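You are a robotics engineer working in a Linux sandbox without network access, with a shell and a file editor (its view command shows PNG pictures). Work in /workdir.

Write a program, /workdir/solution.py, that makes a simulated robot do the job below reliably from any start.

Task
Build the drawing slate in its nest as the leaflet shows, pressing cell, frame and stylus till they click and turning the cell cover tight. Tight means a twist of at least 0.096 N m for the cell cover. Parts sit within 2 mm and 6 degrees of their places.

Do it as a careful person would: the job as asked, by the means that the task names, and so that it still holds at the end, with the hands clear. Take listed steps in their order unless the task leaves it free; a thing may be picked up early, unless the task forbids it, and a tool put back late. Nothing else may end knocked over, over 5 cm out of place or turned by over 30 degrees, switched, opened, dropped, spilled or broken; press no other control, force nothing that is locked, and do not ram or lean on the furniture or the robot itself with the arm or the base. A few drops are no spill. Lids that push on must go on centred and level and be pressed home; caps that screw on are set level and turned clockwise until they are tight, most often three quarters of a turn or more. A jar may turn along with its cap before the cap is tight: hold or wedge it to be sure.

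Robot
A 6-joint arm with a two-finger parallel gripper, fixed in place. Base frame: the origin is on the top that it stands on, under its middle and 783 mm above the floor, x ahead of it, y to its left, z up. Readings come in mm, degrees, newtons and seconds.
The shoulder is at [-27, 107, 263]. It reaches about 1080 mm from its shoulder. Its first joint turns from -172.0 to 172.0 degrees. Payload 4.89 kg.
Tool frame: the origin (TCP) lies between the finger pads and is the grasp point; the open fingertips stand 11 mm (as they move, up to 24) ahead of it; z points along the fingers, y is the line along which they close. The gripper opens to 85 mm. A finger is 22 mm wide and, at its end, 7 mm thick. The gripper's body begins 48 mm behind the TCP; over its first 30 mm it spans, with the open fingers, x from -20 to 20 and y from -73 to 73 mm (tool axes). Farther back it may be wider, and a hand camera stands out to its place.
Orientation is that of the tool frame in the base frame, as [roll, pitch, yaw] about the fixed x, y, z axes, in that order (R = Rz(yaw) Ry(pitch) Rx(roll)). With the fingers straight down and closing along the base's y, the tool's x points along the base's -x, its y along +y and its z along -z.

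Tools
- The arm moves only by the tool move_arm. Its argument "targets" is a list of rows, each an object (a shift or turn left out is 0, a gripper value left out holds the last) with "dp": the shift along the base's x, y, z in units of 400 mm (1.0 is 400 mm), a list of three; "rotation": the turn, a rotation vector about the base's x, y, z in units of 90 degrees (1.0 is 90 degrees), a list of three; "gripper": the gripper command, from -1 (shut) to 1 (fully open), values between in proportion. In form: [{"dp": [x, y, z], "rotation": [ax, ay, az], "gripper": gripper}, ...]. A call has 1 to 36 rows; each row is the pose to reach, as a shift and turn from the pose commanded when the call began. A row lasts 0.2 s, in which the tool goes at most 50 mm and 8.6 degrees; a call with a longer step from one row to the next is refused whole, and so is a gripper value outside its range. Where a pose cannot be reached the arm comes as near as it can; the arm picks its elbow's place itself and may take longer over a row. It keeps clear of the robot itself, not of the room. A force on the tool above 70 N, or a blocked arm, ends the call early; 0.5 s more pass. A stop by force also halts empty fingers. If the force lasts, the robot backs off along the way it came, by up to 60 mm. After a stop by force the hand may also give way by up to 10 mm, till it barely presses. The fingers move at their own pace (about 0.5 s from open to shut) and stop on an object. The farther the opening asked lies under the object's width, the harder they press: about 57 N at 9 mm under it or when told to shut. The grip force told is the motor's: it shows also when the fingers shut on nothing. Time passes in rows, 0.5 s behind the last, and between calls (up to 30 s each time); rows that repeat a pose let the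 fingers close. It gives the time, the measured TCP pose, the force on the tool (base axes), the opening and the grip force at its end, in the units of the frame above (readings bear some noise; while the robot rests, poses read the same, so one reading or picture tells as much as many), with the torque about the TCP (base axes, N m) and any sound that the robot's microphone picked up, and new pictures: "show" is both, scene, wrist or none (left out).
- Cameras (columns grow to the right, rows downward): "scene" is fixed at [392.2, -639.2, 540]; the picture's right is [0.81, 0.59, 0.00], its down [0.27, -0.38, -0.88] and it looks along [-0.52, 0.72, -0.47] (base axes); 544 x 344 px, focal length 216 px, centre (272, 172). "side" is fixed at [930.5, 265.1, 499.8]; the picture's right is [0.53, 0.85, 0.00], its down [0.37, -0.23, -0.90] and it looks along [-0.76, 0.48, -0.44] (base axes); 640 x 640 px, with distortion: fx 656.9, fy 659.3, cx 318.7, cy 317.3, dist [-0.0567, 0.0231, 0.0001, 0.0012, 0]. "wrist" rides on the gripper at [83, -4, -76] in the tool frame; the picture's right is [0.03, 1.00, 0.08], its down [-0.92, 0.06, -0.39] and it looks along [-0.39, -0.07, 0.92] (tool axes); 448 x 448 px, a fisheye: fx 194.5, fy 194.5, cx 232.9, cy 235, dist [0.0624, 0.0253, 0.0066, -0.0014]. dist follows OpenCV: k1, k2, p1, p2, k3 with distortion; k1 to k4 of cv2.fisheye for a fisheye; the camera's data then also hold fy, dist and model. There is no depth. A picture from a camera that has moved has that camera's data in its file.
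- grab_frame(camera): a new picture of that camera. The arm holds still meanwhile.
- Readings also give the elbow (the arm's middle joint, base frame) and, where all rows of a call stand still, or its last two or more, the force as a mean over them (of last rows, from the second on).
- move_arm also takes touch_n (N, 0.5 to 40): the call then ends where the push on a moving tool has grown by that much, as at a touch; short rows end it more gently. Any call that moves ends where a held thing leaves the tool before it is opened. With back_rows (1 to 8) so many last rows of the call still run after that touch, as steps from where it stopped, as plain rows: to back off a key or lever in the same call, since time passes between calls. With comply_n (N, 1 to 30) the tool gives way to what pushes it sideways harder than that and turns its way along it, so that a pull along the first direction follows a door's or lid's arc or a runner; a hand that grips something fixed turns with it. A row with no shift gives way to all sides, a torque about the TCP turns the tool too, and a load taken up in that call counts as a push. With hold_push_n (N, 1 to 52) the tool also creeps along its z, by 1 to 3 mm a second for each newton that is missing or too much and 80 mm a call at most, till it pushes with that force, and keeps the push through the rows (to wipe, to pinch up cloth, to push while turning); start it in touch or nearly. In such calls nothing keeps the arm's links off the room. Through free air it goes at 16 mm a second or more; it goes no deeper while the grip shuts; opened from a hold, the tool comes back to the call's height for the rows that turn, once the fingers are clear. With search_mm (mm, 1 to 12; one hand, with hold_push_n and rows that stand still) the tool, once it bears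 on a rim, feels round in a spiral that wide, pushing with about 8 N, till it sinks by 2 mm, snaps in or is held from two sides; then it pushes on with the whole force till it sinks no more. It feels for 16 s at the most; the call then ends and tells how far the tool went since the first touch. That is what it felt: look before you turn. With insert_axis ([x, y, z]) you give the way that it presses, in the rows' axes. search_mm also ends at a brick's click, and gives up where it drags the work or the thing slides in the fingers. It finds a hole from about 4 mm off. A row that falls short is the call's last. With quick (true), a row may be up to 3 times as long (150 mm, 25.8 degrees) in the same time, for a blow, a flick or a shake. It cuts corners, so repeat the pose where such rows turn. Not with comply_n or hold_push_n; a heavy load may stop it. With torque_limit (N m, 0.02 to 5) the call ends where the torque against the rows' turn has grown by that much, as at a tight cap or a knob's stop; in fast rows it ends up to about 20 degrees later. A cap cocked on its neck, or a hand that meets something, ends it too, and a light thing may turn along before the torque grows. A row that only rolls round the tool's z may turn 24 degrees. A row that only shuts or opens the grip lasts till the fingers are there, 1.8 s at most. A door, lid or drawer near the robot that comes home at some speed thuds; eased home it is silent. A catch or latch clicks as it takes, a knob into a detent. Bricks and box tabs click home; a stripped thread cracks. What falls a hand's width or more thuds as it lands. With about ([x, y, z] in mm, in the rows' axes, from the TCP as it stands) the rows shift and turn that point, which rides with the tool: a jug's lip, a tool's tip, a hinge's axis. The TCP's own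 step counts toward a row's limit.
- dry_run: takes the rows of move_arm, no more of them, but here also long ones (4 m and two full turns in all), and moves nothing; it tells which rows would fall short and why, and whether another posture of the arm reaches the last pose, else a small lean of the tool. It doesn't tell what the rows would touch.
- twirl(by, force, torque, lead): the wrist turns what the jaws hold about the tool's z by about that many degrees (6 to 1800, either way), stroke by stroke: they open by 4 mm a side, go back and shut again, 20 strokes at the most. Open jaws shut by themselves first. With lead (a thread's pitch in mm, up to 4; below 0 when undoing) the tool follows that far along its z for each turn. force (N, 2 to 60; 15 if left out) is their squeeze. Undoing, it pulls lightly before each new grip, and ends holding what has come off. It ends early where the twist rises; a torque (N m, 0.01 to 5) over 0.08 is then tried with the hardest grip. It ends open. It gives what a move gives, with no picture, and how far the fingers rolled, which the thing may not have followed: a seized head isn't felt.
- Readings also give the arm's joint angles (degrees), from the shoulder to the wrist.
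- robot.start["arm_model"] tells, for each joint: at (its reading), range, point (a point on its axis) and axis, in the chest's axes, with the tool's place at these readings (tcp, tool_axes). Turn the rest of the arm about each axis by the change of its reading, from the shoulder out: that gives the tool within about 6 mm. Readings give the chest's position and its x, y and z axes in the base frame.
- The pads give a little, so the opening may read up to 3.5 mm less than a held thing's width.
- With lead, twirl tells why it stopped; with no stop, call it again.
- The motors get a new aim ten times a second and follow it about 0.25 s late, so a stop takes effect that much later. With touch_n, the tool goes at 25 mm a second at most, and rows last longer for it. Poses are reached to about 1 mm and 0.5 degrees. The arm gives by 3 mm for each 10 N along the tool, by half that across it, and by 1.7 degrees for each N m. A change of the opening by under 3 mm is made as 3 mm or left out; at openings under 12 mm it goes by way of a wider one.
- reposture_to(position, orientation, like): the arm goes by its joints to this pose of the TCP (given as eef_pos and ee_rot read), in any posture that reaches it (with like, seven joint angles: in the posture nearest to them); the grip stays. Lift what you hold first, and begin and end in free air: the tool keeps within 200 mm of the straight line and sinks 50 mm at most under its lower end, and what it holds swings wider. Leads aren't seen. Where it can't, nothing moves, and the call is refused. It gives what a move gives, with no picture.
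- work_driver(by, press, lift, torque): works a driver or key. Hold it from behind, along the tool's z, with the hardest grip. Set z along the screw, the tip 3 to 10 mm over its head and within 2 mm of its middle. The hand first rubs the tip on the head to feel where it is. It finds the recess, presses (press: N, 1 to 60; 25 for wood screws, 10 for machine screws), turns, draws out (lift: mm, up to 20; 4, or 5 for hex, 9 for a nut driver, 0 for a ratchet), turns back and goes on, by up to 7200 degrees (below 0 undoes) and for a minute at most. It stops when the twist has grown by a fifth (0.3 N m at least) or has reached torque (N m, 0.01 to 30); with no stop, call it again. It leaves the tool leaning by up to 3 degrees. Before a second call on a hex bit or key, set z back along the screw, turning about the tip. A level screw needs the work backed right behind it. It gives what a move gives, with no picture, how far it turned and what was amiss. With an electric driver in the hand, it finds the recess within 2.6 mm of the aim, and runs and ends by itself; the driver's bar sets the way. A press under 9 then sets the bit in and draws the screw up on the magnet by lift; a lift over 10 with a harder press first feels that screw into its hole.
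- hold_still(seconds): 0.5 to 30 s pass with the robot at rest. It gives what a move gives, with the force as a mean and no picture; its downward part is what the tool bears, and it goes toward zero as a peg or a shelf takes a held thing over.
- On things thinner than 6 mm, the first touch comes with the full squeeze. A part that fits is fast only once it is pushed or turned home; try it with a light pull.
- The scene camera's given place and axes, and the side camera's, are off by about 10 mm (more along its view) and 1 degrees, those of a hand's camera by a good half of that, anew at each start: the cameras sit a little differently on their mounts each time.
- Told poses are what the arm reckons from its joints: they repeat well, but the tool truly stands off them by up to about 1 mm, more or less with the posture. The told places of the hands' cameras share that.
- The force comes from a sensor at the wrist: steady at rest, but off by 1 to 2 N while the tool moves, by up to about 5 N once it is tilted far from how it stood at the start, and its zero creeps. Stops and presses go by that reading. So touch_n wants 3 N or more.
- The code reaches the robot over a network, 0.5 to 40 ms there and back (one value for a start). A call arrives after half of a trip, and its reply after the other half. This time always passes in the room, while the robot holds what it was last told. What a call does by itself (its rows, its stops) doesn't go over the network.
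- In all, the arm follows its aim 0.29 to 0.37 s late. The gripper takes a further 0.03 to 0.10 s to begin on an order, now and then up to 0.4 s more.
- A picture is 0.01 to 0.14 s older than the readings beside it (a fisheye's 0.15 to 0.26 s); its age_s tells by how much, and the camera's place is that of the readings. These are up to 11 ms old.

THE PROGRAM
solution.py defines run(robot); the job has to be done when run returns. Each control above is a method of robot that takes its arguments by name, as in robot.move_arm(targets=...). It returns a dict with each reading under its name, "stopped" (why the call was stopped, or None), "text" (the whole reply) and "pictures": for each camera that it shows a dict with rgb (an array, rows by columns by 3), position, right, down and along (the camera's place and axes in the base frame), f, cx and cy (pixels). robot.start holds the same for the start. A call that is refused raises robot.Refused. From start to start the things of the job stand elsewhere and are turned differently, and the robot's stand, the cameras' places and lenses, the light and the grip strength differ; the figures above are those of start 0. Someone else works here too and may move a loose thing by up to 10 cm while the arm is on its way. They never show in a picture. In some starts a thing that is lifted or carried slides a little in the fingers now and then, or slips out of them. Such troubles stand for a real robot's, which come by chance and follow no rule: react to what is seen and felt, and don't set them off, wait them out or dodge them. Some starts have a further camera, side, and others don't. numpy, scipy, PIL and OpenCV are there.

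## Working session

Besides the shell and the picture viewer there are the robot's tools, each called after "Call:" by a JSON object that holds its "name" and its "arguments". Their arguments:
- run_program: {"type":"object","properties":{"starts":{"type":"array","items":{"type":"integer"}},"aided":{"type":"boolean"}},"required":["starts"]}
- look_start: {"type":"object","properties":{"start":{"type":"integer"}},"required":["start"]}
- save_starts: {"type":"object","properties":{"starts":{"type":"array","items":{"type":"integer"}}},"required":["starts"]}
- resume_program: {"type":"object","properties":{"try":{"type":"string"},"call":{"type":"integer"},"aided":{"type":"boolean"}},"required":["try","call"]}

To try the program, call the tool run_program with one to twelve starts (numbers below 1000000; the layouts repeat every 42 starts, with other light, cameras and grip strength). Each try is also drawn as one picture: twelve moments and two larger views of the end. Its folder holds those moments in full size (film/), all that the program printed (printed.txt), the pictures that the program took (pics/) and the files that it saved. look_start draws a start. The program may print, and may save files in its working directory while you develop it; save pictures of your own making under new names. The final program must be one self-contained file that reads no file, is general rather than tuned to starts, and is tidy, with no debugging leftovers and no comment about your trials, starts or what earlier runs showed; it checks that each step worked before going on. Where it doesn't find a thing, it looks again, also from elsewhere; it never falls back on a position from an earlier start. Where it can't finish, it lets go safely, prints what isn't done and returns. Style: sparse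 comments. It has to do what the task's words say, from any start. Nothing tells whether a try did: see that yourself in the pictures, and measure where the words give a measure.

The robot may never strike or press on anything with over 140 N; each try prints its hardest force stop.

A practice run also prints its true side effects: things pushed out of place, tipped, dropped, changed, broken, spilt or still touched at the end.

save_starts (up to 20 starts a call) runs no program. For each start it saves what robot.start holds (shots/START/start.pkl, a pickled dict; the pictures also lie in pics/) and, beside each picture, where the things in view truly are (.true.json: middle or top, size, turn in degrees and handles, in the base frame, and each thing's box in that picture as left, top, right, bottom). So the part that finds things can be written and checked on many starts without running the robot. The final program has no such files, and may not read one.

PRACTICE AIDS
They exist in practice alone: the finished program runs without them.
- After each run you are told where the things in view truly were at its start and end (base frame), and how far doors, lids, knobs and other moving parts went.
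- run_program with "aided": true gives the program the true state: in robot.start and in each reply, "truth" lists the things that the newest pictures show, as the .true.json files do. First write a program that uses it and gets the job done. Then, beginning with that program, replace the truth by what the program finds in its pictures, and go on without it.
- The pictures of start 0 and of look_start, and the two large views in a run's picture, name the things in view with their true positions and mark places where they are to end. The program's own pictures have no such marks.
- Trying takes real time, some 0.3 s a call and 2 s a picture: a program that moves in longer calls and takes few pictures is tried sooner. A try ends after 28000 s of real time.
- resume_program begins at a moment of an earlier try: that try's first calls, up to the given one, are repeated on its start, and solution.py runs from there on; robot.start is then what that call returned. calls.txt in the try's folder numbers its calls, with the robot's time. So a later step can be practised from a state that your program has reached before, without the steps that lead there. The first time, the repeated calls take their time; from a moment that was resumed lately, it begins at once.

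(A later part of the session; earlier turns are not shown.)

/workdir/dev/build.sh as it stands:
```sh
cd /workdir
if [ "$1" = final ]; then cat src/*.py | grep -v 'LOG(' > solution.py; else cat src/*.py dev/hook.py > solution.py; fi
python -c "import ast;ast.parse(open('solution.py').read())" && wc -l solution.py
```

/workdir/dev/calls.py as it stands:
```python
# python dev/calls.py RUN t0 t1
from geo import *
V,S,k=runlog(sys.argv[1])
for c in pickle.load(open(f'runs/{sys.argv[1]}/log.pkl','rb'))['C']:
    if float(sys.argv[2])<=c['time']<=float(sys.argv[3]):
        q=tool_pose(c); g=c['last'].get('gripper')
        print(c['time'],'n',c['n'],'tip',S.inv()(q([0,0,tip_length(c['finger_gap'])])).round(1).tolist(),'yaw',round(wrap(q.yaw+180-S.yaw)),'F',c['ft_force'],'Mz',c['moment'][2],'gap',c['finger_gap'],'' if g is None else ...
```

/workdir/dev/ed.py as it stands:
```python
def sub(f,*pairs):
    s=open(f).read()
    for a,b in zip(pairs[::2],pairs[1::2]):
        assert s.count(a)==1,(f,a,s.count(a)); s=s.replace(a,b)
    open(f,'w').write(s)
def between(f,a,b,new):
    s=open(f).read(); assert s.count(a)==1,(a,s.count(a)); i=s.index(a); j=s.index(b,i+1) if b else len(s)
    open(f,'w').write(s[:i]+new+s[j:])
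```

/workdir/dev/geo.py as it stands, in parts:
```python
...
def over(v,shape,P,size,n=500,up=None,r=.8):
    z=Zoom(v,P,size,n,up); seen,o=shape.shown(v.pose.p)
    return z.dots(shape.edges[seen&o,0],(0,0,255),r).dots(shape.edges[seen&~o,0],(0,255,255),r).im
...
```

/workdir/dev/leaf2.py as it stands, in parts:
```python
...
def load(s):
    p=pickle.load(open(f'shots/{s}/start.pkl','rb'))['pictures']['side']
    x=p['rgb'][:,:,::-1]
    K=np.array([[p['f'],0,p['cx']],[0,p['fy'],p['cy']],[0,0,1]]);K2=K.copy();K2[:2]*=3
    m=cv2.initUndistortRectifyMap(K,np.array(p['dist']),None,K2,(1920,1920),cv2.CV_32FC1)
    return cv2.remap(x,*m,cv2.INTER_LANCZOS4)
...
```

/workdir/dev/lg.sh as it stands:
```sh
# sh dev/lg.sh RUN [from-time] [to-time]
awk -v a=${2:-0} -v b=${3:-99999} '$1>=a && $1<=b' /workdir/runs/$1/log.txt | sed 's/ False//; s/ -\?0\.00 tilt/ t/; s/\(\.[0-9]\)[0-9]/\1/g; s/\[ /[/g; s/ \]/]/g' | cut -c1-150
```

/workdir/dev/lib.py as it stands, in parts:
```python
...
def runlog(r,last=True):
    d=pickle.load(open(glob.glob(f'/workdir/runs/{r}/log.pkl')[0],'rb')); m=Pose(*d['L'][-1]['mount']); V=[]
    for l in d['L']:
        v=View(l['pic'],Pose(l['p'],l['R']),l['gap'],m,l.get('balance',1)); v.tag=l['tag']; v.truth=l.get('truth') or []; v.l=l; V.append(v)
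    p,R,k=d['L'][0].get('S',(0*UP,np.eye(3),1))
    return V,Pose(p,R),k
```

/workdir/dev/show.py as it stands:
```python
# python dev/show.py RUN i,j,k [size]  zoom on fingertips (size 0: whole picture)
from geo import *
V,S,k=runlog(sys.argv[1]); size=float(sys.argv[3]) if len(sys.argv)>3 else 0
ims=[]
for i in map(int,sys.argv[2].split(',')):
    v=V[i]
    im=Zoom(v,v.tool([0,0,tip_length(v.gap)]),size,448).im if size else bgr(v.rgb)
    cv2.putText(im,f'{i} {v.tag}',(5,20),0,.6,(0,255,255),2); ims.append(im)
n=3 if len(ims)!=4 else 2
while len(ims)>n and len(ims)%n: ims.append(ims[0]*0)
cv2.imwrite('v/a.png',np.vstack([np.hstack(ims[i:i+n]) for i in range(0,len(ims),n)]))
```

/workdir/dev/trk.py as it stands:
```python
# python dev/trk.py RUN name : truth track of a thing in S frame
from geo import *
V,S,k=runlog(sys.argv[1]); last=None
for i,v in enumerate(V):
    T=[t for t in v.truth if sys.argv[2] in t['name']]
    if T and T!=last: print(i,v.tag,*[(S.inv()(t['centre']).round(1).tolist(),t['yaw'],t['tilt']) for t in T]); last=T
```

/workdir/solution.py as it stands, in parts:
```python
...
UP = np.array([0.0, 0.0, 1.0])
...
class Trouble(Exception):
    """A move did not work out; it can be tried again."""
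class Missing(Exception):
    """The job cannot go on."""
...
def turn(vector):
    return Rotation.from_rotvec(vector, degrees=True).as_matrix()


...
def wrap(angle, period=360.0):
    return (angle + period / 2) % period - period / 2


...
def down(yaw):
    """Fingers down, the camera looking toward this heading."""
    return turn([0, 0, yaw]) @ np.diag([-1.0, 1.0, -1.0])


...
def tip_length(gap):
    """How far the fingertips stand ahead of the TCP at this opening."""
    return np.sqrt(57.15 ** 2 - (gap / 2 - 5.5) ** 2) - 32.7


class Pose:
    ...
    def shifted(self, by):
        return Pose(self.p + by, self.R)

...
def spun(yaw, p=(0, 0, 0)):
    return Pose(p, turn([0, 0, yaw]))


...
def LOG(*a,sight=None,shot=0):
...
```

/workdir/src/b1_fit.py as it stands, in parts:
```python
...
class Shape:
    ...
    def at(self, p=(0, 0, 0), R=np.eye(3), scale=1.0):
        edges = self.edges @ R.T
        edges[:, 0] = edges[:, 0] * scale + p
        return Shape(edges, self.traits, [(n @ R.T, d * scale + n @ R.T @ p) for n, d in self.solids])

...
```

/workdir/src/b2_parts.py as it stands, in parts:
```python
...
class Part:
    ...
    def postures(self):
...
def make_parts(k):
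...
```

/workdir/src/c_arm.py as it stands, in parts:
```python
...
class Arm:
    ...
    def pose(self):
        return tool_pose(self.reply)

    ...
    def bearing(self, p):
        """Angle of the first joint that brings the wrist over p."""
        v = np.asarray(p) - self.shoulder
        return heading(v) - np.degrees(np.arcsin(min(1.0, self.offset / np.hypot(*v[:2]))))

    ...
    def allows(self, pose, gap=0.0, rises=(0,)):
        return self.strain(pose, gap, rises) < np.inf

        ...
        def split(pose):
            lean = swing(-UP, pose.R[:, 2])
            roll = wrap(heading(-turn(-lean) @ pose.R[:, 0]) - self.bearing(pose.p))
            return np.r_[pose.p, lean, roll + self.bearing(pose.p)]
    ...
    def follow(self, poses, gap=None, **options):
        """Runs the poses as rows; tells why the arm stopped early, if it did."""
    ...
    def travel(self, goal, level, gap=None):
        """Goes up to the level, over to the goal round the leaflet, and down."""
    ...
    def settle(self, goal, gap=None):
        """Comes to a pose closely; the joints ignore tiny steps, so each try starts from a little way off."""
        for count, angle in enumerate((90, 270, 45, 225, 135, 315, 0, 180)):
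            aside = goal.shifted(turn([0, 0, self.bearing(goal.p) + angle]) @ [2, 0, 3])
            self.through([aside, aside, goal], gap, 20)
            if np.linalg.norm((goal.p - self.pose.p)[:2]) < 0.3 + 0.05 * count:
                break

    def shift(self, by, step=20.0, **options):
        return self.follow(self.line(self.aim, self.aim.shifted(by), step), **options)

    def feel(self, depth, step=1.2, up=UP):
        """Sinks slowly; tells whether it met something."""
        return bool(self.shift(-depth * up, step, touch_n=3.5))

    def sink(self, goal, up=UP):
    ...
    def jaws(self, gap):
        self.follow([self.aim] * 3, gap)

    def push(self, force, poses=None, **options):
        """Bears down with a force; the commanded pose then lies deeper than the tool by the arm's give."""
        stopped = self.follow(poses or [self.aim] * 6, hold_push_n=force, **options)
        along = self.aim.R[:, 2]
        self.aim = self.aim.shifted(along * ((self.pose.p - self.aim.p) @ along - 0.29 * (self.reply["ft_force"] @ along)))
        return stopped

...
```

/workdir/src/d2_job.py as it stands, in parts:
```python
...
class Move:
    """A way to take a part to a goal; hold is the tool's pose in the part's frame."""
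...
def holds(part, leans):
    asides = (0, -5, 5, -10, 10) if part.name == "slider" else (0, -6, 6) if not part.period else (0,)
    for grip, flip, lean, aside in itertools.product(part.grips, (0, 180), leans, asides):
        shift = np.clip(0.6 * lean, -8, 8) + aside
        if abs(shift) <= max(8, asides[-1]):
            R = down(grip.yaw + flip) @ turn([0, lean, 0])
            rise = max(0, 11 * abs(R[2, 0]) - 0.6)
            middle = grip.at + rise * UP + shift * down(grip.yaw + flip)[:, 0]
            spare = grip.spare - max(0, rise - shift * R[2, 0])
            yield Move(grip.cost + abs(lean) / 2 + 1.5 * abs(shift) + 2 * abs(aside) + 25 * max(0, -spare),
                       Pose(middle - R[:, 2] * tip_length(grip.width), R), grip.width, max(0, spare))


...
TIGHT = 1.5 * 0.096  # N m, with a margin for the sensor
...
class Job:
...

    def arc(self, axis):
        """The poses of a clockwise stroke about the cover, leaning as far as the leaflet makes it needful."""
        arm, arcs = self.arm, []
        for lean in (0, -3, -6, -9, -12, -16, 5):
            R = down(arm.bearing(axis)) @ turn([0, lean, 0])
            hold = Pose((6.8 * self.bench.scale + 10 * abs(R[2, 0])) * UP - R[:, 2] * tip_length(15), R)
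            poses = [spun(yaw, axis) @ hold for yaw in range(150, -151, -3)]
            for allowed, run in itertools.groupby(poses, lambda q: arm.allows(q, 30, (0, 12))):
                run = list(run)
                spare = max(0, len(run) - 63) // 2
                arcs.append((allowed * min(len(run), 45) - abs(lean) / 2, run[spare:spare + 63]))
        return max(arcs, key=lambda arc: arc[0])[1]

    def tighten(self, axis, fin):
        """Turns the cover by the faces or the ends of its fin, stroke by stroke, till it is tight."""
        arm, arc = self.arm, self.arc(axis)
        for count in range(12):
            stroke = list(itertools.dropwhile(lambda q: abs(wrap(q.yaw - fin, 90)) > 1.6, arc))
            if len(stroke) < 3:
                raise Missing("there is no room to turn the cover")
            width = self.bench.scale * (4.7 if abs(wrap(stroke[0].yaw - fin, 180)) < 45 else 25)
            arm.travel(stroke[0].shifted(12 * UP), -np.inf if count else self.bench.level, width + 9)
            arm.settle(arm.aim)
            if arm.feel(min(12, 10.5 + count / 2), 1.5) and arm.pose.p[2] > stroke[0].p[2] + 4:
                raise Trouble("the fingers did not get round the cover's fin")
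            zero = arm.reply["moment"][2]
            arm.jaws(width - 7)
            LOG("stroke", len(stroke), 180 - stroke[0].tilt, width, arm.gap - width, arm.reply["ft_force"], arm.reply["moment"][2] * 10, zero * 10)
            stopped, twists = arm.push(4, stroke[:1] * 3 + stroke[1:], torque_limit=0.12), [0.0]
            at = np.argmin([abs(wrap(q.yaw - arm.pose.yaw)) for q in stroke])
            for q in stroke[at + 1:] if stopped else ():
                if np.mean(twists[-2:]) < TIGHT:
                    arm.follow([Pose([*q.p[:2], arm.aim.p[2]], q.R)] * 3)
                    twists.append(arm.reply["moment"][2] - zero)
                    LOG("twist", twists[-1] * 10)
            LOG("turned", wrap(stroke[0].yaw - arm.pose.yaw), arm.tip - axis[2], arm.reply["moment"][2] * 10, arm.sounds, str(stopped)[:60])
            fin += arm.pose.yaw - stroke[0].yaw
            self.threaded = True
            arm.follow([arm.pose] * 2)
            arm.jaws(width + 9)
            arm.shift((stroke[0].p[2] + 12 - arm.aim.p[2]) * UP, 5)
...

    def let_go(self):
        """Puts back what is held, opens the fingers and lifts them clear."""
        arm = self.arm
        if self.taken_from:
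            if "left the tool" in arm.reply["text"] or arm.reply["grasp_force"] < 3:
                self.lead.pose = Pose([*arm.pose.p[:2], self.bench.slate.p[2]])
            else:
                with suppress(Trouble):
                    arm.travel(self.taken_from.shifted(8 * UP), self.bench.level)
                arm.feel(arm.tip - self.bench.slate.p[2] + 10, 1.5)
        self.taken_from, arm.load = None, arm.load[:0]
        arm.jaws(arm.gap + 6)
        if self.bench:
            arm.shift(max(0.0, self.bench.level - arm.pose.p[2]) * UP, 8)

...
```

```bash
cd /workdir && cat > dev/e.py <<'EOF'
from ed import *
f='src/c_arm.py'
sub(f,'''        """Sinks slowly; tells whether it met something."""
        return bool(self.shift(-depth * up, step, touch_n=3.5))
''','''        """Sinks slowly; tells whether it met something. The sensor is noisy on the move, so an early touch has to repeat."""
        end = self.aim.p @ up - depth
        touched = self.shift(-depth * up, step, touch_n=3.5)
        if touched and self.aim.p @ up > end + 5:
            touched = self.shift((end - self.aim.p @ up) * up, step, touch_n=3.5)
        return bool(touched)
''')
f='src/d2_job.py'
sub(f,'''            spare = grip.spare - max(0, rise - shift * R[2, 0])
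            yield Move(grip.cost + abs(lean) / 2 + 1.5 * abs(shift) + 2 * abs(aside) + 25 * max(0, -spare),
                       Pose(middle - R[:, 2] * tip_length(grip.width), R), grip.width, max(0, spare))
''','''            lost = max(0, rise - shift * R[2, 0])
            cost = grip.cost + abs(lean) / 2 + 1.5 * abs(shift) + 2 * abs(aside) + 6 * lost + 20 * max(0, lost - grip.spare)
            yield Move(cost, Pose(middle - R[:, 2] * tip_length(grip.width), R), grip.width, max(0, grip.spare - lost))
''')
between(f,'    def arc(self','    def let_go','''    def arc(self, axis):
        """The poses of a clockwise stroke about the cover, leaning as far as the leaflet makes it needful."""
        arm, arcs = self.arm, []
        for lean in (0, -3, -6, -9, -12, -16, 5):
            R = down(arm.bearing(axis)) @ turn([0, lean, 0])
            hold = Pose((6.8 * self.bench.scale + 10 * abs(R[2, 0])) * UP - R[:, 2] * tip_length(15), R)
            poses = [spun(yaw, axis) @ hold for yaw in np.arange(150, -151, -1.5)]
            for allowed, run in itertools.groupby(poses, lambda q: arm.allows(q, 30, (0, 12))):
                run = list(run)
                spare = max(0, len(run) - 125) // 2
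                arcs.append((allowed * min(len(run), 90) - abs(lean), run[spare:spare + 125]))
        return max(arcs, key=lambda arc: arc[0])[1]

    def tighten(self, axis, fin):
        """Turns the cover by the faces or the ends of its fin, stroke by stroke, till it is tight."""
        arm, arc = self.arm, self.arc(axis)
        for count in range(12):
            stroke = list(itertools.dropwhile(lambda q: abs(wrap(q.yaw - fin, 90)) > 0.8, arc))
            if len(stroke) < 6:
                raise Missing("there is no room to turn the cover")
            width = self.bench.scale * (4.7 if abs(wrap(stroke[0].yaw - fin, 180)) < 45 else 25)
            arm.travel(stroke[0].shifted(12 * UP), -np.inf if count else self.bench.level, width + 9)
            arm.settle(arm.aim)
            if arm.feel(min(12, 10.5 + count / 2), 1.5) and arm.pose.p[2] > stroke[0].p[2] + 4:
                raise Trouble("the fingers did not get round the cover's fin")
            zero = arm.reply["moment"][2]
            arm.jaws(width - 7)
            LOG("stroke", len(stroke), 180 - stroke[0].tilt, width, arm.gap - width, arm.reply["ft_force"], arm.reply["moment"][2] * 10, zero * 10)
            tight = self.screw(stroke[1:], zero)
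            LOG("turned", wrap(stroke[0].yaw - arm.pose.yaw), arm.tip - axis[2], arm.reply["moment"][2] * 10, arm.sounds)
            fin += arm.pose.yaw - stroke[0].yaw
            self.threaded = True
            arm.follow([arm.pose] * 2)
            arm.jaws(width + 9)
            arm.shift((stroke[0].p[2] + 12 - arm.aim.p[2]) * UP, 5)
            if tight:
                return
        raise Trouble("the cover's thread did not take")

    def screw(self, stroke, zero):
        """Runs a stroke, briskly while the cover turns freely and else step by step; tells whether it came tight."""
        arm, twists = self.arm, []
        while stroke and sum(twists[-3:]) < 3 * TIGHT:
            if len(twists) >= 3 and max(twists[-2:]) < 0.06:
                arm.push(4, stroke[:1] * 2 + stroke[:-1:2] + stroke[-1:], torque_limit=0.1)
                reached = np.argmin([abs(wrap(q.yaw - arm.pose.yaw)) for q in stroke])
                stroke, twists = stroke[reached + 1:], []
                LOG("brisk", len(stroke), arm.reply["moment"][2] * 10)
            else:
                q = stroke.pop(0)
                arm.follow([Pose([*q.p[:2], arm.aim.p[2]], q.R)] * 3)
                twists.append(arm.reply["moment"][2] - zero)
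                LOG("twist", twists[-1] * 10)
                if twists[-1] > 2 * TIGHT:
                    return True
        return sum(twists[-3:]) >= 3 * TIGHT

''')
EOF
python dev/e.py; sh dev/build.sh; grep -n "def let_go" solution.py
```

```text
1539 solution.py
1454:    def let_go(self):
```

Call:
{"name": "run_program", "arguments": {"starts": [23,25,27,28,29,30,31,33], "aided": true}}

```text
start 23: the program ran to its end; ended at 812 s after 466 calls; force stops 0; side effects: none; picture: runs/035_start23/film.png
truly, at the start (base frame, mm): round magnet middle [171.0, 690.0, 11.0], turned 72.0 degrees; round magnet middle [192.0, 899.0, 11.0], turned -92.0 degrees; slate circuit board middle [88.0, 570.0, 13.0], turned 80.0 degrees; erase key middle [217.0, 762.0, 3.0], turned -160.0 degrees; lock slider middle [201.0, 808.0, 11.0], turned 117.0 degrees; screen panel middle [81.0, 453.0, 13.0], turned 69.0 degrees; coin cell middle [179.0, 797.0, 11.0], turned 80.0 degrees; slate frame middle [-84.0, 477.0, 13.0], turned 122.0 degrees; cell cover middle [189.0, 834.0, 9.0], turned -49.0 degrees; stylus middle [109.0, 646.0, 0.0], turned 171.0 degrees; slate parts board middle [49.0, 500.0, 6.0], turned 87.0 degrees
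truly, at the end (base frame, mm): round magnet middle [33.0, 739.0, 10.0], turned 159.0 degrees; round magnet middle [37.0, 785.0, 10.0], turned -111.0 degrees; slate circuit board middle [42.0, 835.0, 14.0], turned 84.0 degrees; erase key middle [61.0, 833.0, 20.0], turned -118.0 degrees; lock slider middle [78.0, 793.0, 16.0], turned 85.0 degrees; screen panel middle [35.0, 762.0, 16.0], turned 85.0 degrees; coin cell middle [26.0, 837.0, 15.0], turned 75.0 degrees; slate frame middle [37.0, 781.0, 21.0], turned 85.0 degrees; cell cover middle [26.0, 837.0, 26.0], turned 9.0 degrees; stylus middle [-3.0, 766.0, 27.0], turned 85.0 degrees; slate back middle [37.0, 781.0, 11.0], turned 85.0 degrees; small parts board middle [184.0, 823.0, 3.0], turned 85.0 degrees; slate leaflet middle [58.0, 1108.0, 130.0], turned 85.0 degrees; slate parts board middle [49.0, 500.0, 6.0], turned 87.0 degrees; battery middle [-252.0, 956.0, 7.0], turned -100.0 degrees; front shell middle [-268.0, 914.0, 7.0], turned 78.0 degrees
troubles 0

start 25: the program ran to its end; ended at 850 s after 488 calls; force stops 0; side effects: none; picture: runs/035_start25/film.png
truly, at the start (base frame, mm): round magnet middle [929.0, 275.0, 12.0], turned -129.0 degrees; round magnet middle [866.0, 204.0, 12.0], turned 27.0 degrees; slate circuit board middle [598.0, 90.0, 12.0], turned 33.0 degrees; erase key middle [817.0, 273.0, 3.0], turned -79.0 degrees; lock slider middle [702.0, -13.0, 5.0], turned -23.0 degrees; screen panel middle [524.0, 13.0, 12.0], turned -108.0 degrees; coin cell middle [789.0, 135.0, 11.0], turned -113.0 degrees; slate frame middle [428.0, 80.0, 14.0], turned 47.0 degrees; cell cover middle [733.0, 151.0, 3.0], turned 109.0 degrees; stylus middle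 [668.0, -5.0, 1.0], turned 37.0 degrees; battery middle [392.0, 340.0, 7.0], turned -132.0 degrees; toy handle number two middle [383.0, 348.0, 3.0], turned -132.0 degrees; front shell middle [355.0, 314.0, 7.0], turned 46.0 degrees; front shell middle [568.0, 567.0, 7.0], turned 37.0 degrees; slate back middle [710.0, 266.0, 10.0], turned 44.0 degrees; slate parts board middle [534.0, 64.0, 5.0], turned 47.0 degrees
truly, at the end (base frame, mm): round magnet middle [683.0, 239.0, 9.0], turned -50.0 degrees; round magnet middle [713.0, 268.0, 9.0], turned 81.0 degrees; slate circuit board middle [745.0, 299.0, 13.0], turned 44.0 degrees; erase key middle [757.0, 287.0, 18.0], turned -98.0 degrees; lock slider middle [745.0, 250.0, 15.0], turned 44.0 degrees; screen panel middle [697.0, 254.0, 15.0], turned -136.0 degrees; coin cell middle [735.0, 309.0, 14.0], turned -77.0 degrees; slate frame middle [710.0, 265.0, 19.0], turned 44.0 degrees; cell cover middle [736.0, 310.0, 24.0], turned 113.0 degrees; stylus middle [675.0, 278.0, 24.0], turned 44.0 degrees; slate back middle [710.0, 265.0, 10.0], turned 44.0 degrees; small parts board middle [881.0, 220.0, 3.0], turned 44.0 degrees; slate parts board middle [534.0, 64.0, 5.0], turned 47.0 degrees; slate leaflet middle [930.0, 502.0, 124.0], turned 41.0 degrees; battery middle [392.0, 340.0, 7.0], turned -132.0 degrees; battery middle [608.0, 588.0, 7.0], turned -141.0 degrees
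troubles 1

start 27: the program ran to its end; ended at 820 s after 477 calls; force stops 0; side effects: none; picture: runs/035_start27/film.png
truly, at the start (base frame, mm): round magnet middle [708.0, 53.0, 12.0], turned -138.0 degrees; round magnet middle [786.0, 106.0, 12.0], turned 37.0 degrees; slate circuit board middle [588.0, 5.0, 13.0], turned -111.0 degrees; erase key middle [784.0, 168.0, 2.0], turned -61.0 degrees; lock slider middle [691.0, 89.0, 5.0], turned 42.0 degrees; screen panel middle [493.0, -66.0, 13.0], turned 48.0 degrees; coin cell middle [862.0, 163.0, 11.0], turned 52.0 degrees; slate frame middle [459.0, 115.0, 10.0], turned -43.0 degrees; cell cover middle [922.0, 138.0, 3.0], turned -72.0 degrees; stylus middle [528.0, -149.0, 6.0], turned -142.0 degrees; slate back middle [662.0, 188.0, 11.0], turned 42.0 degrees; slate parts board middle [506.0, -6.0, 5.0], turned 38.0 degrees; battery middle [345.0, 269.0, 6.0], turned -134.0 degrees; toy handle number two middle [337.0, 277.0, 2.0], turned -134.0 degrees; small parts board middle [804.0, 120.0, 2.0], turned 37.0 degrees; front shell middle [308.0, 244.0, 6.0], turned 44.0 degrees
truly, at the end (base frame, mm): round magnet middle [664.0, 191.0, 9.0], turned -82.0 degrees; round magnet middle [630.0, 159.0, 9.0], turned 80.0 degrees; slate circuit board middle [703.0, 225.0, 14.0], turned 42.0 degrees; erase key middle [716.0, 211.0, 20.0], turned -93.0 degrees; lock slider middle [700.0, 169.0, 16.0], turned 44.0 degrees; screen panel middle [647.0, 175.0, 16.0], turned 42.0 degrees; coin cell middle [692.0, 237.0, 15.0], turned 58.0 degrees; slate frame middle [661.0, 188.0, 21.0], turned 42.0 degrees; cell cover middle [692.0, 237.0, 26.0], turned -119.0 degrees;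 stylus middle [622.0, 203.0, 27.0], turned 42.0 degrees; slate back middle [661.0, 188.0, 11.0], turned 42.0 degrees; small parts board middle [804.0, 120.0, 2.0], turned 37.0 degrees; slate parts board middle [506.0, -6.0, 5.0], turned 38.0 degrees; slate leaflet middle [901.0, 400.0, 123.0], turned 41.0 degrees; battery middle [345.0, 269.0, 6.0], turned -134.0 degrees; battery middle [568.0, 512.0, 6.0], turned -143.0 degrees
troubles 0

start 28: the program ran to its end; ended at 933 s after 536 calls; force stops 0; side effects: none; picture: runs/035_start28/film.png
truly, at the start (base frame, mm): round magnet middle [752.0, 112.0, 7.0], turned -139.0 degrees; round magnet middle [819.0, 181.0, 7.0], turned 40.0 degrees; slate circuit board middle [593.0, 67.0, 8.0], turned 31.0 degrees; erase key middle [931.0, 197.0, -2.0], turned 11.0 degrees; lock slider middle [920.0, 288.0, 6.0], turned 65.0 degrees; screen panel middle [489.0, 7.0, 7.0], turned 32.0 degrees; coin cell middle [891.0, 247.0, 6.0], turned -115.0 degrees; slate frame middle [515.0, 205.0, 6.0], turned -144.0 degrees; cell cover middle [866.0, 156.0, -2.0], turned 171.0 degrees; stylus middle [634.0, -16.0, 1.0], turned 160.0 degrees; slate parts board middle [513.0, 63.0, 0.0], turned 29.0 degrees
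truly, at the end (base frame, mm): round magnet middle [706.0, 268.0, 4.0], turned -68.0 degrees; round magnet middle [673.0, 239.0, 4.0], turned 110.0 degrees; slate circuit board middle [742.0, 300.0, 9.0], turned 41.0 degrees; erase key middle [754.0, 287.0, 14.0], turned 78.0 degrees; lock slider middle [739.0, 248.0, 12.0], turned -139.0 degrees; screen panel middle [689.0, 254.0, 10.0], turned 41.0 degrees; coin cell middle [732.0, 312.0, 10.0], turned 115.0 degrees; slate frame middle [703.0, 265.0, 16.0], turned 41.0 degrees; cell cover middle [732.0, 312.0, 23.0], turned -153.0 degrees; stylus middle [634.0, -16.0, 1.0], turned 160.0 degrees; slate back middle [703.0, 266.0, 6.0], turned 42.0 degrees; small parts board middle [838.0, 195.0, -2.0], turned 42.0 degrees; slate parts board middle [513.0, 63.0, 0.0], turned 29.0 degrees; slate leaflet middle [947.0, 478.0, 119.0], turned 44.0 degrees; toy handle number two middle [379.0, 360.0, -2.0], turned -134.0 degrees; front shell middle [572.0, 572.0, 2.0], turned 35.0 degrees
Stopped: the cover was not found. Not done: cover, stylus.
troubles 3

start 29: the program ran to its end; ended at 954 s after 573 calls; force stops 0; side effects: none; picture: runs/035_start29/film.png
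truly, at the start (base frame, mm): round magnet middle [752.0, -38.0, 5.0], turned 10.0 degrees; round magnet middle [850.0, -29.0, 5.0], turned -3.0 degrees; slate circuit board middle [620.0, 39.0, 8.0], turned 166.0 degrees; erase key middle [1010.0, -68.0, -3.0], turned 153.0 degrees; lock slider middle [890.0, 14.0, 0.0], turned 130.0 degrees; screen panel middle [503.0, 34.0, 7.0], turned 36.0 degrees; coin cell middle [952.0, -31.0, 4.0], turned 165.0 degrees; slate frame middle [549.0, 163.0, 11.0], turned 13.0 degrees; cell cover middle [855.0, -85.0, -2.0], turned 156.0 degrees; stylus middle [659.0, 32.0, 1.0], turned 79.0 degrees; slate parts board middle [544.0, 72.0, 0.0], turned 5.0 degrees; small parts board middle [875.0, -31.0, -3.0], turned 2.0 degrees; slate back middle [816.0, 110.0, 6.0], turned 2.0 degrees
truly, at the end (base frame, mm): round magnet middle [820.0, 110.0, 4.0], turned 59.0 degrees; round magnet middle [774.0, 109.0, 4.0], turned 62.0 degrees; slate circuit board middle [871.0, 112.0, 9.0], turned 2.0 degrees; erase key middle [872.0, 93.0, 15.0], turned 107.0 degrees; lock slider middle [833.0, 71.0, 11.0], turned -179.0 degrees; screen panel middle [797.0, 110.0, 11.0], turned 1.0 degrees; coin cell middle [871.0, 128.0, 10.0], turned -175.0 degrees; slate frame middle [816.0, 110.0, 16.0], turned 1.0 degrees; cell cover middle [871.0, 128.0, 21.0], turned 151.0 degrees; stylus middle [796.0, 148.0, 22.0], turned 2.0 degrees; slate back middle [816.0, 110.0, 6.0], turned 1.0 degrees; small parts board middle [875.0, -31.0, -3.0], turned 2.0 degrees; slate leaflet middle [1140.0, 140.0, 122.0], turned 0.0 degrees; slate parts board middle [544.0, 72.0, 0.0], turned 5.0 degrees; front shell middle [913.0, 428.0, 1.0], turned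 -5.0 degrees; battery middle [956.0, 417.0, 1.0], turned 177.0 degrees
troubles 1

start 30: the program ran to its end; ended at 879 s after 515 calls; force stops 0; side effects: none; picture: runs/035_start30/film.png
truly, at the start (base frame, mm): round magnet middle [820.0, -61.0, 12.0], turned 1.0 degrees; round magnet middle [1011.0, -55.0, 12.0], turned -13.0 degrees; slate circuit board middle [644.0, 20.0, 11.0], turned 1.0 degrees; erase key middle [961.0, -62.0, 8.0], turned -38.0 degrees; lock slider middle [884.0, 1.0, 4.0], turned -156.0 degrees; screen panel middle [535.0, 3.0, 11.0], turned 7.0 degrees; coin cell middle [912.0, -62.0, 11.0], turned 12.0 degrees; slate frame middle [672.0, 159.0, 6.0], turned 103.0 degrees; cell cover middle [942.0, -118.0, 2.0], turned -109.0 degrees; stylus middle [625.0, -123.0, 0.0], turned 168.0 degrees; slate parts board middle [573.0, 44.0, 4.0], turned 5.0 degrees; front shell middle [610.0, 338.0, 6.0], turned 5.0 degrees; battery middle [655.0, 334.0, 6.0], turned -173.0 degrees; toy handle number two middle [654.0, 346.0, 2.0], turned -173.0 degrees
truly, at the end (base frame, mm): round magnet middle [811.0, 69.0, 8.0], turned 40.0 degrees; round magnet middle [852.0, 71.0, 8.0], turned 53.0 degrees; slate circuit board middle [898.0, 74.0, 12.0], turned 3.0 degrees; erase key middle [899.0, 57.0, 18.0], turned -65.0 degrees; lock slider middle [866.0, 36.0, 14.0], turned -178.0 degrees; screen panel middle [832.0, 70.0, 14.0], turned 3.0 degrees; coin cell middle [898.0, 88.0, 13.0], turned 34.0 degrees; slate frame middle [849.0, 71.0, 18.0], turned 3.0 degrees; cell cover middle [898.0, 88.0, 23.0], turned -133.0 degrees; stylus middle [830.0, 104.0, 24.0], turned 3.0 degrees; slate back middle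 [849.0, 71.0, 10.0], turned 3.0 degrees; small parts board middle [938.0, -59.0, 3.0], turned 1.0 degrees; slate leaflet middle [1143.0, 101.0, 119.0], turned 6.0 degrees; slate parts board middle [573.0, 44.0, 4.0], turned 5.0 degrees; battery middle [655.0, 334.0, 6.0], turned -173.0 degrees; front shell middle [937.0, 391.0, 6.0], turned -4.0 degrees
troubles 0

start 31: the program ran to its end; ended at 960 s after 532 calls; force stops 0; side effects: none; picture: runs/035_start31/film.png
truly, at the start (base frame, mm): round magnet middle [863.0, 86.0, 10.0], turned -144.0 degrees; round magnet middle [791.0, 26.0, 10.0], turned 45.0 degrees; slate circuit board middle [568.0, -54.0, 10.0], turned -153.0 degrees; erase key middle [666.0, 10.0, 1.0], turned 171.0 degrees; lock slider middle [897.0, 113.0, 9.0], turned 18.0 degrees; screen panel middle [483.0, -121.0, 10.0], turned 45.0 degrees; coin cell middle [716.0, -38.0, 9.0], turned -129.0 degrees; slate frame middle [471.0, 5.0, 14.0], turned -142.0 degrees; cell cover middle [713.0, 53.0, 1.0], turned -49.0 degrees; stylus middle [810.0, -16.0, -1.0], turned 42.0 degrees; toy handle number two middle [356.0, 249.0, 1.0], turned -139.0 degrees; battery middle [364.0, 241.0, 4.0], turned -139.0 degrees; front shell middle [324.0, 219.0, 5.0], turned 39.0 degrees; foam tray middle [234.0, 580.0, 19.0], turned -148.0 degrees; front shell middle [565.0, 447.0, 5.0], turned 30.0 degrees; foam tray middle [6.0, 392.0, 19.0], turned -140.0 degrees
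truly, at the end (base frame, mm): round magnet middle [676.0, 134.0, 7.0], turned -108.0 degrees; round magnet middle [642.0, 109.0, 7.0], turned 113.0 degrees; slate circuit board middle [713.0, 162.0, 11.0], turned 36.0 degrees; erase key middle [723.0, 148.0, 17.0], turned 178.0 degrees; lock slider middle [707.0, 112.0, 13.0], turned 38.0 degrees; screen panel middle [659.0, 121.0, 13.0], turned 37.0 degrees; coin cell middle [704.0, 174.0, 12.0], turned -128.0 degrees; slate frame middle [672.0, 132.0, 17.0], turned 37.0 degrees; cell cover middle [704.0, 174.0, 22.0], turned -98.0 degrees; stylus middle [638.0, 149.0, 23.0], turned 37.0 degrees; slate back middle [672.0, 132.0, 9.0], turned 37.0 degrees; small parts board middle [805.0, 41.0, 1.0], turned 40.0 degrees; slate parts board middle [495.0, -69.0, 3.0], turned 36.0 degrees; slate leaflet middle [928.0, 336.0, 131.0], turned 37.0 degrees; battery middle [364.0, 241.0, 4.0], turned -139.0 degrees; toy handle number two middle [356.0, 249.0, 1.0], turned -139.0 degrees
troubles 0

start 33: the program ran to its end; ended at 882 s after 506 calls; force stops 0; side effects: none; picture: runs/035_start33/film.png
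truly, at the start (base frame, mm): round magnet middle [612.0, -396.0, 6.0], turned 163.0 degrees; round magnet middle [698.0, -447.0, 6.0], turned 167.0 degrees; slate circuit board middle [558.0, -242.0, 7.0], turned -20.0 degrees; erase key middle [653.0, -227.0, -3.0], turned -15.0 degrees; lock slider middle [699.0, -502.0, -1.0], turned -108.0 degrees; screen panel middle [457.0, -186.0, 7.0], turned -32.0 degrees; coin cell middle [786.0, -501.0, 5.0], turned -40.0 degrees; slate frame middle [565.0, -124.0, 10.0], turned 169.0 degrees; cell cover middle [697.0, -386.0, -2.0], turned 116.0 degrees; stylus middle [476.0, -297.0, 1.0], turned 99.0 degrees; slate parts board middle [515.0, -179.0, 0.0], turned -32.0 degrees
truly, at the end (base frame, mm): round magnet middle [755.0, -322.0, 4.0], turned -106.0 degrees; round magnet middle [719.0, -301.0, 4.0], turned -120.0 degrees; slate circuit board middle [795.0, -346.0, 8.0], turned -30.0 degrees; erase key middle [787.0, -361.0, 13.0], turned -60.0 degrees; lock slider middle [747.0, -360.0, 9.0], turned -31.0 degrees; screen panel middle [737.0, -312.0, 9.0], turned -31.0 degrees; coin cell middle [803.0, -333.0, 9.0], turned -168.0 degrees; slate frame middle [752.0, -320.0, 14.0], turned -31.0 degrees; cell cover middle [803.0, -333.0, 19.0], turned 166.0 degrees; stylus middle [755.0, -282.0, 19.0], turned -31.0 degrees; slate back middle [752.0, -320.0, 5.0], turned -31.0 degrees; small parts board middle [720.0, -463.0, -3.0], turned -30.0 degrees; slate leaflet middle [1020.0, -480.0, 119.0], turned -31.0 degrees; slate parts board middle [515.0, -179.0, 0.0], turned -32.0 degrees; battery middle [1034.0, -134.0, 1.0], turned 144.0 degrees; front shell middle [1003.0, -102.0, 1.0], turned -38.0 degrees
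troubles 1
```

```bash
cd /workdir && python dev/sum.py 035; sh dev/lg.sh 035_start28 560 940 | grep -v " push \| pre " | cut -c1-130; for r in runs/035*; do grep twist $r/log.txt | tail -7 | awk '{printf "%s ",$4}'; echo; done
```

```text
035_start23 snaps 3 twist ['1.60'] repokes 0 slid [] cost [] Fmax 20 ok
035_start25 snaps 3 twist ['1.60'] repokes 0 slid ['504:2.50'] cost [] Fmax 33 ok
      818 #103 stylus the stylus is off its seat
035_start27 snaps 3 twist ['1.70'] repokes 0 slid [] cost ['765:26'] Fmax 29 ok
035_start28 snaps 2 twist [] repokes 2 slid ['398:2.50', '457:3.00', '510:2.00'] cost [] Fmax 28 [('lock slider', [-1.0, -0.3, 1.6], 54), ('cell cover', [0.2, -0.5, 2.8], 0), ('stylus', [-222.3, -198.8, -19.5], 15)]
      550 #79 frame stopped in row 5: the held thing left the tool; the commanded pose is now th
      683 #98 cover the cover is off its seat
      760 #118 cover the cover is off its seat
035_start29 snaps 4 twist ['1.80'] repokes 0 slid ['583:2.00'] cost ['203:44', '503:27'] Fmax 42 ok
      672 #102 frame the frame is not down on its seat
035_start30 snaps 3 twist ['1.70'] repokes 0 slid ['449:2.00', '657:2.00'] cost ['155:50'] Fmax 27 ok
035_start31 snaps 3 twist ['1.60'] repokes 2 slid [] cost ['440:57', '636:49'] Fmax 22 ok
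035_start33 snaps 3 twist ['1.60'] repokes 0 slid [] cost [] Fmax 37 ok
      813 #93 stylus something is in the way beside the stylus
  571 #84 grip [0.0 0. -0.0] -0.5 23.1 | hand [5.9 35.3 -5.0] 0 tilt 5
  579 #85 carried -0.5 | hand [5.2 35.7 -4.8] 0 tilt 1
  596 #86 poke 0 0 [-0.3 0.0 -1.9] slid 0.0
  607 #88 inspect frame [-0.6 -0.6 10.8] -0.0 0.6 [0.5 0.4] | err [-0.5 0.0 0.5] -0.5 tilt 0
  607 #88 CHECK frame [-0.6 -0.6 1.5] -0.0 0.6
  616 #88 press frame 1.3
  626 #88 HEIGHT frame 0.2 snap
  634 #90 inspect frame [0.2 -0.6 10.1] -0.1 0.8 [0.4 0.5] | err [0.1 0.6 -0.1] -0.6 tilt 0
  634 #90 CHECK frame [0.2 -0.6 0.8] -0.1 0.9
  640 #92 inspect cover [50.4 -190.3 -7.1] 126.8 0.0 [0.6 0.4] | err [0.3 0.8 0.7] t 0
  640 #92 choose 3.0 27.7 [0. 0. 24.8] lean 0.0 yaw -45.1
  654 #94 grip [-0.1 0. 0.6] -0.1 22.7 | hand [-0.2 0.2 -6.6] 31 tilt 1
  658 #95 carried -0.1 | hand [0.7 -0.0 -6.7] 32 tilt 1
  669 #96 poke 0 0 [-0.1 0.2 -3.3] slid 0.0
  683 #98 inspect cover [52.7 14.5 15.4] -13.7 0.0 [0.7 0.1] | err [0.2 -0.2 -1.6] t 0
  683 #98 TROUBLE cover the cover is off its seat
  696 #100 inspect cover [52.7 14.6 15.4] -14.6 0.0 [0.7 0.2] | err [0.1 -0.1 -1.5] t 0
  716 #106 inspect cover [-296.8 -49.2 -8.6] 77.2 0.0 [0.4 0.2] | err [-219.3 -279.6 -26.2] t 0
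  751 #116 inspect cover [52.6 14.3 15.4] -13.6 0.0 [0.7 0.3] | err [0.3 -0.4 -1.5] t 0
  751 #116 CHECK cover [0.2 -0.1 1.6] -13.4 0.0
  760 #118 inspect cover [52.7 14.6 15.3] -14.7 0.0 [0.7 0.1] | err [0.1 -0.1 -1.7] t 0
  760 #118 TROUBLE cover the cover is off its seat
  772 #120 inspect cover [52.7 14.5 17.3] -12.9 0.0 [0.7 0.2] | err [0.2 -0.2 0.3] t 0
  816 #132 inspect cover [52.5 14.4 15.1] -14.3 0.0 [0.6 0.2] | err [0.1 -0.4 -1.8] t 0
  865 #145 inspect cover [52.6 14.5 15.1] -14.0 0.0 [0.7 0.2] | err [0.2 -0.2 -1.8] t 0
  911 #159 inspect cover [-208.7 -55.0 -8.7] -13.2 0.0 [0.3 0.2] | err [-149.5 -225.6 -26.1] t 0
  920 #161 inspect cover [52.8 14.4 16.7] -15.0 0.0 [0.7 0.2] | err [0.4 -0.2 -0.3] t 0
0.20 0.10 0.10 0.30 1.40 1.40 1.60 
0.20 0.10 0.10 1.20 1.40 1.40 1.60 
0.70 1.20 1.20 1.30 1.20 1.50 1.70 

0.30 0.10 0.20 0.30 1.50 1.70 1.80 
0.20 0.10 1.20 1.40 1.40 1.50 1.70 
0.10 0.30 0.20 1.30 1.30 1.60 1.60 
0.40 0.20 0.20 0.20 1.60 1.60 1.60 
```

```bash
cd /workdir && cat > dev/ov.py <<'EOF'
# python dev/ov.py RUN:i RUN:i ... overlay of logged sightings (i = last view index)
from geo import *
ims=[]
for a in sys.argv[1:]:
    run,i=a.split(':'); V,S,k=runlog(run); d=pickle.load(open(f'runs/{run}/log.pkl','rb'))
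    s=[s for s in d['S'] if s['views'][-1]==int(i)][0]; P=Pose(s['p'],s['R'])
    part=min(make_parts(k)[s['name']].postures(),key=lambda p:abs(p.size-s['size']).sum())
    for j in s['views'][-2:]: ims.append(over(V[j],part.shape.at(P.p,P.R),P(UP*part.size[2]*.5),part.size[0]*1.2+25,360,r=.6))
while len(ims)>4 and len(ims)%4: ims.append(ims[0]*0)
cv2.imwrite('v/a.png',np.vstack([np.hstack(ims[i:i+4]) for i in range(0,len(ims),4)]))
EOF
python dev/ov.py 035_start28:92 035_start28:98 035_start25:103 035_start33:93; sh dev/lg.sh 035_start25 800 850 | cut -c1-130; sh dev/lg.sh 035_start29 630 720 | cut -c1-130; sh dev/lg.sh 035_start33 795 815 | cut -c1-130; python dev/trk.py 035_start28 slider | tail -8
```

```text
  805 #100 poke 0 0 [-0.3 0.3 0.0] slid 0.0
  818 #103 inspect stylus [-15.5 33.5 19.0] -179.5 16.1 [0.7 0.3] | err [0.3 -0.4 2.5] -179.9 tilt 15
  818 #103 CHECK stylus [1.3 0.4 3.2] -179.6 16.1
  818 #103 TROUBLE stylus the stylus is off its seat
  826 #105 inspect stylus [-16.6 33.4 15.0] 0.0 0.0 [0.8 0.8] | err [0.2 -0.5 -1.2] -0.2 tilt 15
  826 #105 CHECK stylus [0.1 0.3 -0.7] -0.0 0.0
  831 #107 inspect stylus [-16.7 33.5 15.6] 0.0 0.1 [0.8 0.8] | err [0.1 -0.5 -0.7] -0.2 tilt 15
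  831 #107 CHECK stylus [0.1 0.4 -0.1] -0.0 0.1
  839 #107 press stylus -0.2
  841 #107 push 8 -0.2 
  843 #107 push 14 -0.4 snap
  845 #107 HEIGHT stylus 0.1 snap
  642 #100 poke 0 0 [-0.3 -0.1 -2.3] slid 0.0
  652 #102 inspect frame [0.4 0.5 12.0] -0.1 0.9 [0.7 0.7] | err [-0.2 0.7 0.4] 0.0 tilt 0
  652 #102 CHECK frame [0.4 0.5 1.9] -0.1 0.9
  659 #102 press frame 1.2
  661 #102 push 8 0.9 
  662 #102 push 14 0.7 
  664 #102 push 20 0.5 
  667 #102 push 27 -0.1 
  668 #102 push 34 -0.4 
  670 #102 push 42 -1.6 snap
  672 #102 HEIGHT frame 1.5 snap
  672 #102 TROUBLE frame the frame is not down on its seat
  680 #104 inspect frame [-0.0 -0.4 10.6] 0.1 0.4 [0.7 0.7] | err [0.3 -0.2 0.1] -0.6 tilt 0
  680 #104 CHECK frame [-0.0 -0.4 0.6] 0.1 0.4
  685 #106 inspect frame [0.0 -0.1 10.7] 0.0 0.4 [0.7 0.7] | err [0.4 0.0 0.2] -0.7 tilt 0
  685 #106 CHECK frame [0.0 -0.1 0.7] 0.0 0.4
  692 #106 press frame -0.0
  694 #106 HEIGHT frame -0.1 snap
  702 #108 inspect frame [0.3 -0.3 10.5] 0.1 0.4 [0.7 0.6] | err [-0.3 -0.1 -0.0] -0.6 tilt 0
  702 #108 CHECK frame [0.3 -0.3 0.4] 0.1 0.4
  708 #110 inspect cover [34.3 -196.0 -8.1] 154.4 0.0 [0.8 0.5] | err [-0. -0.1 -0.4] t 0
  708 #110 choose 4.7 29.7 [0. 0. 24.7] lean 0.0 yaw -44.8
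  712 #111 pre [-0.0 -0. 0.0] [0.8 0.5 0.7] | err [-0.0 -0.1 -0.4] t 0
  718 #112 grip [0.1 0. 0.1] -0.1 22.0 | hand [-0.1 0.0 -6.6] 30 tilt 1
  796 #92 inspect stylus [-249.8 -119.4 -4.8] 129.6 4.7 [0.7 0.7] | err [0.6 0.5 -3.8] 0.1 tilt 15
  796 #92 choose 22.5 7.6 [11.4 0. 25.1] lean 0.0 yaw 0.0
  804 #93 pre [0.0 -0.4 3.4] [0.8 0.7 0.7] | err [0.6 0.4 -0.3] 0.1 tilt 15
  813 #93 touched 11.1
  813 #93 TROUBLE stylus something is in the way beside the stylus
54 slider:carried ([14.2, -37.8, 28.8], -139.0, 10)
55  ([14.9, -38.4, 23.8], -139.0, 10)
56  ([14.7, -35.6, 22.8], -139.0, 10)
57  ([16.2, -36.9, 12.8], -139.0, 61)
58  ([14.8, -37.0, 12.8], -139.0, 61)
66  ([15.5, -37.7, 12.8], -139.0, 61)
87  ([15.5, -37.7, 12.8], -139.0, 60)
89  ([15.5, -37.7, 12.8], -139.0, 54)
```

View /workdir/v/a.png

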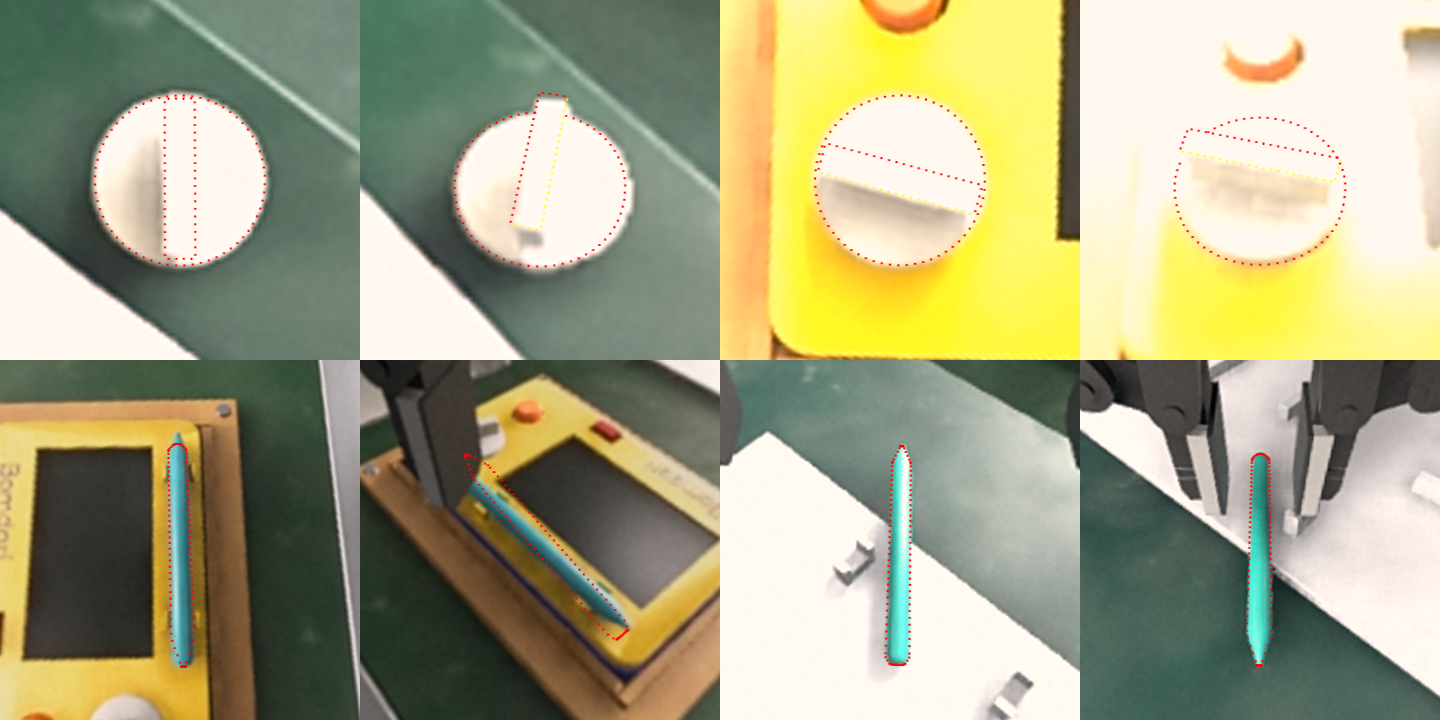

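```bash
cd /workdir && sh dev/lg.sh 035_start28 365 435 | cut -c1-130; python dev/calls.py 035_start28 390 415; python dev/ov.py 035_start28:59; cp v/a.png v/b.png; python dev/show.py 035_start28 53,54,55,56,57,58 60; python -c "
import cv2,numpy as np
a=cv2.imread('v/a.png');b=cv2.imread('v/b.png');a=cv2.resize(a,(1080,720));cv2.imwrite('v/a.png',np.hstack([a,np.vstack([b[:,:360],b[:,360:]])]))"
```

```text
  374 #53 grip [0.3 0. -0.8] -0.5 23.2 | hand [-0.1 -0.6 5.2] 89 tilt 3
  385 #54 carried -0.5 | hand [-0.7 -1.3 4.9] 89 tilt 10
  390 #55 poke 0 0 [0. -0.0 -7.1] slid 1.5
  398 #56 poke 1.2 0 [0.9 -0.0 -7.2] slid 2.5
  404 #57 poke -1.2 0 [-1.3 0.7 -2.3] slid 1.5
  414 #59 inspect slider [14.0 -37.3 1.2] 179.0 7.5 [0.7 0.4] | err [-1.2 -1.2 -3.2] -0.4 tilt 61
  414 #59 CHECK slider [-1.6 -0.2 -1.1] 179.0 7.4
  422 #61 inspect key [126.1 -202.9 -7.4] -41.6 0.0 [0.8 0.8] | err [0.4 0.5 0.1] t 0
  422 #61 choose 4.8 13.7 [0. 0. 26.8] lean 0.0 yaw -44.3
  426 #62 pre [0.0 0.0 -0.0] [0.8 0.8 0.8] | err [0.4 0.5 0.0] t 0
390.5 n 11 tip [15.6, -37.0, 21.7] yaw -90 F [0.1, 1.1, 0.0] Mz 0.0 gap 13.2  20.9 {'touch_n': 3.5} stopped in row 4: the force on the tool changed by as much a 
392.2 n 5 tip [15.4, -35.7, 28.3] yaw -90 F [0.1, 0.9, -1.6] Mz 0.0 gap 13.2  20.5   
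394.0 n 5 tip [15.5, -35.6, 28.0] yaw -90 F [-0.9, 0.7, -1.5] Mz 0.0 gap 13.2  21.7   
396.5 n 17 tip [15.6, -35.6, 21.8] yaw -90 F [0.5, 1.0, -0.4] Mz 0.0 gap 13.2  21.3 {'touch_n': 3.5} stopped in row 10: the force on the tool changed by as much  
397.8 n 11 tip [15.7, -35.8, 21.9] yaw -90 F [0.0, 0.5, 0.6] Mz -0.02 gap 7.6  0.0 {'touch_n': 3.5} stopped in row 4: the held thing left the tool; the commande 
399.5 n 5 tip [16.0, -38.0, 28.1] yaw -90 F [-0.2, 1.0, -1.1] Mz 0.0 gap 9.2  0.1   
403.1 n 17 tip [16.6, -37.8, 16.9] yaw -90 F [0.0, 0.9, 0.0] Mz 0.0 gap 9.2  0.6 {'touch_n': 3.5} stopped in row 15: the force on the tool changed by as much  
404.5 n 6 tip [16.5, -38.1, 16.9] yaw -90 F [0.5, 1.3, -0.6] Mz 0.0 gap 9.6  0.8 {'touch_n': 3.5} stopped in row 4: the force on the tool changed by as much a 
406.0 n 3 tip [16.4, -38.0, 16.9] yaw -90 F [0.1, 1.2, -1.0] Mz 0.0 gap 18.4 18.8 0.2   
407.9 n 6 tip [16.5, -38.1, 33.2] yaw -90 F [-0.4, 0.8, -1.1] Mz -0.02 gap 18.4  0.1   
409.3 n 3 tip [16.4, -38.0, 35.7] yaw -90 F [-0.3, 1.4, -1.6] Mz -0.01 gap 18.4  0.1   
411.6 n 6 tip [28.7, -112.6, 37.8] yaw -77 F [-0.5, 0.9, -0.4] Mz -0.01 gap 85.2 85.0 0.0   
414.0 n 7 tip [14.4, -36.7, 37.5] yaw -62 F [-0.3, 1.3, -0.4] Mz 0.0 gap 85.2 85.0 0.0   
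```

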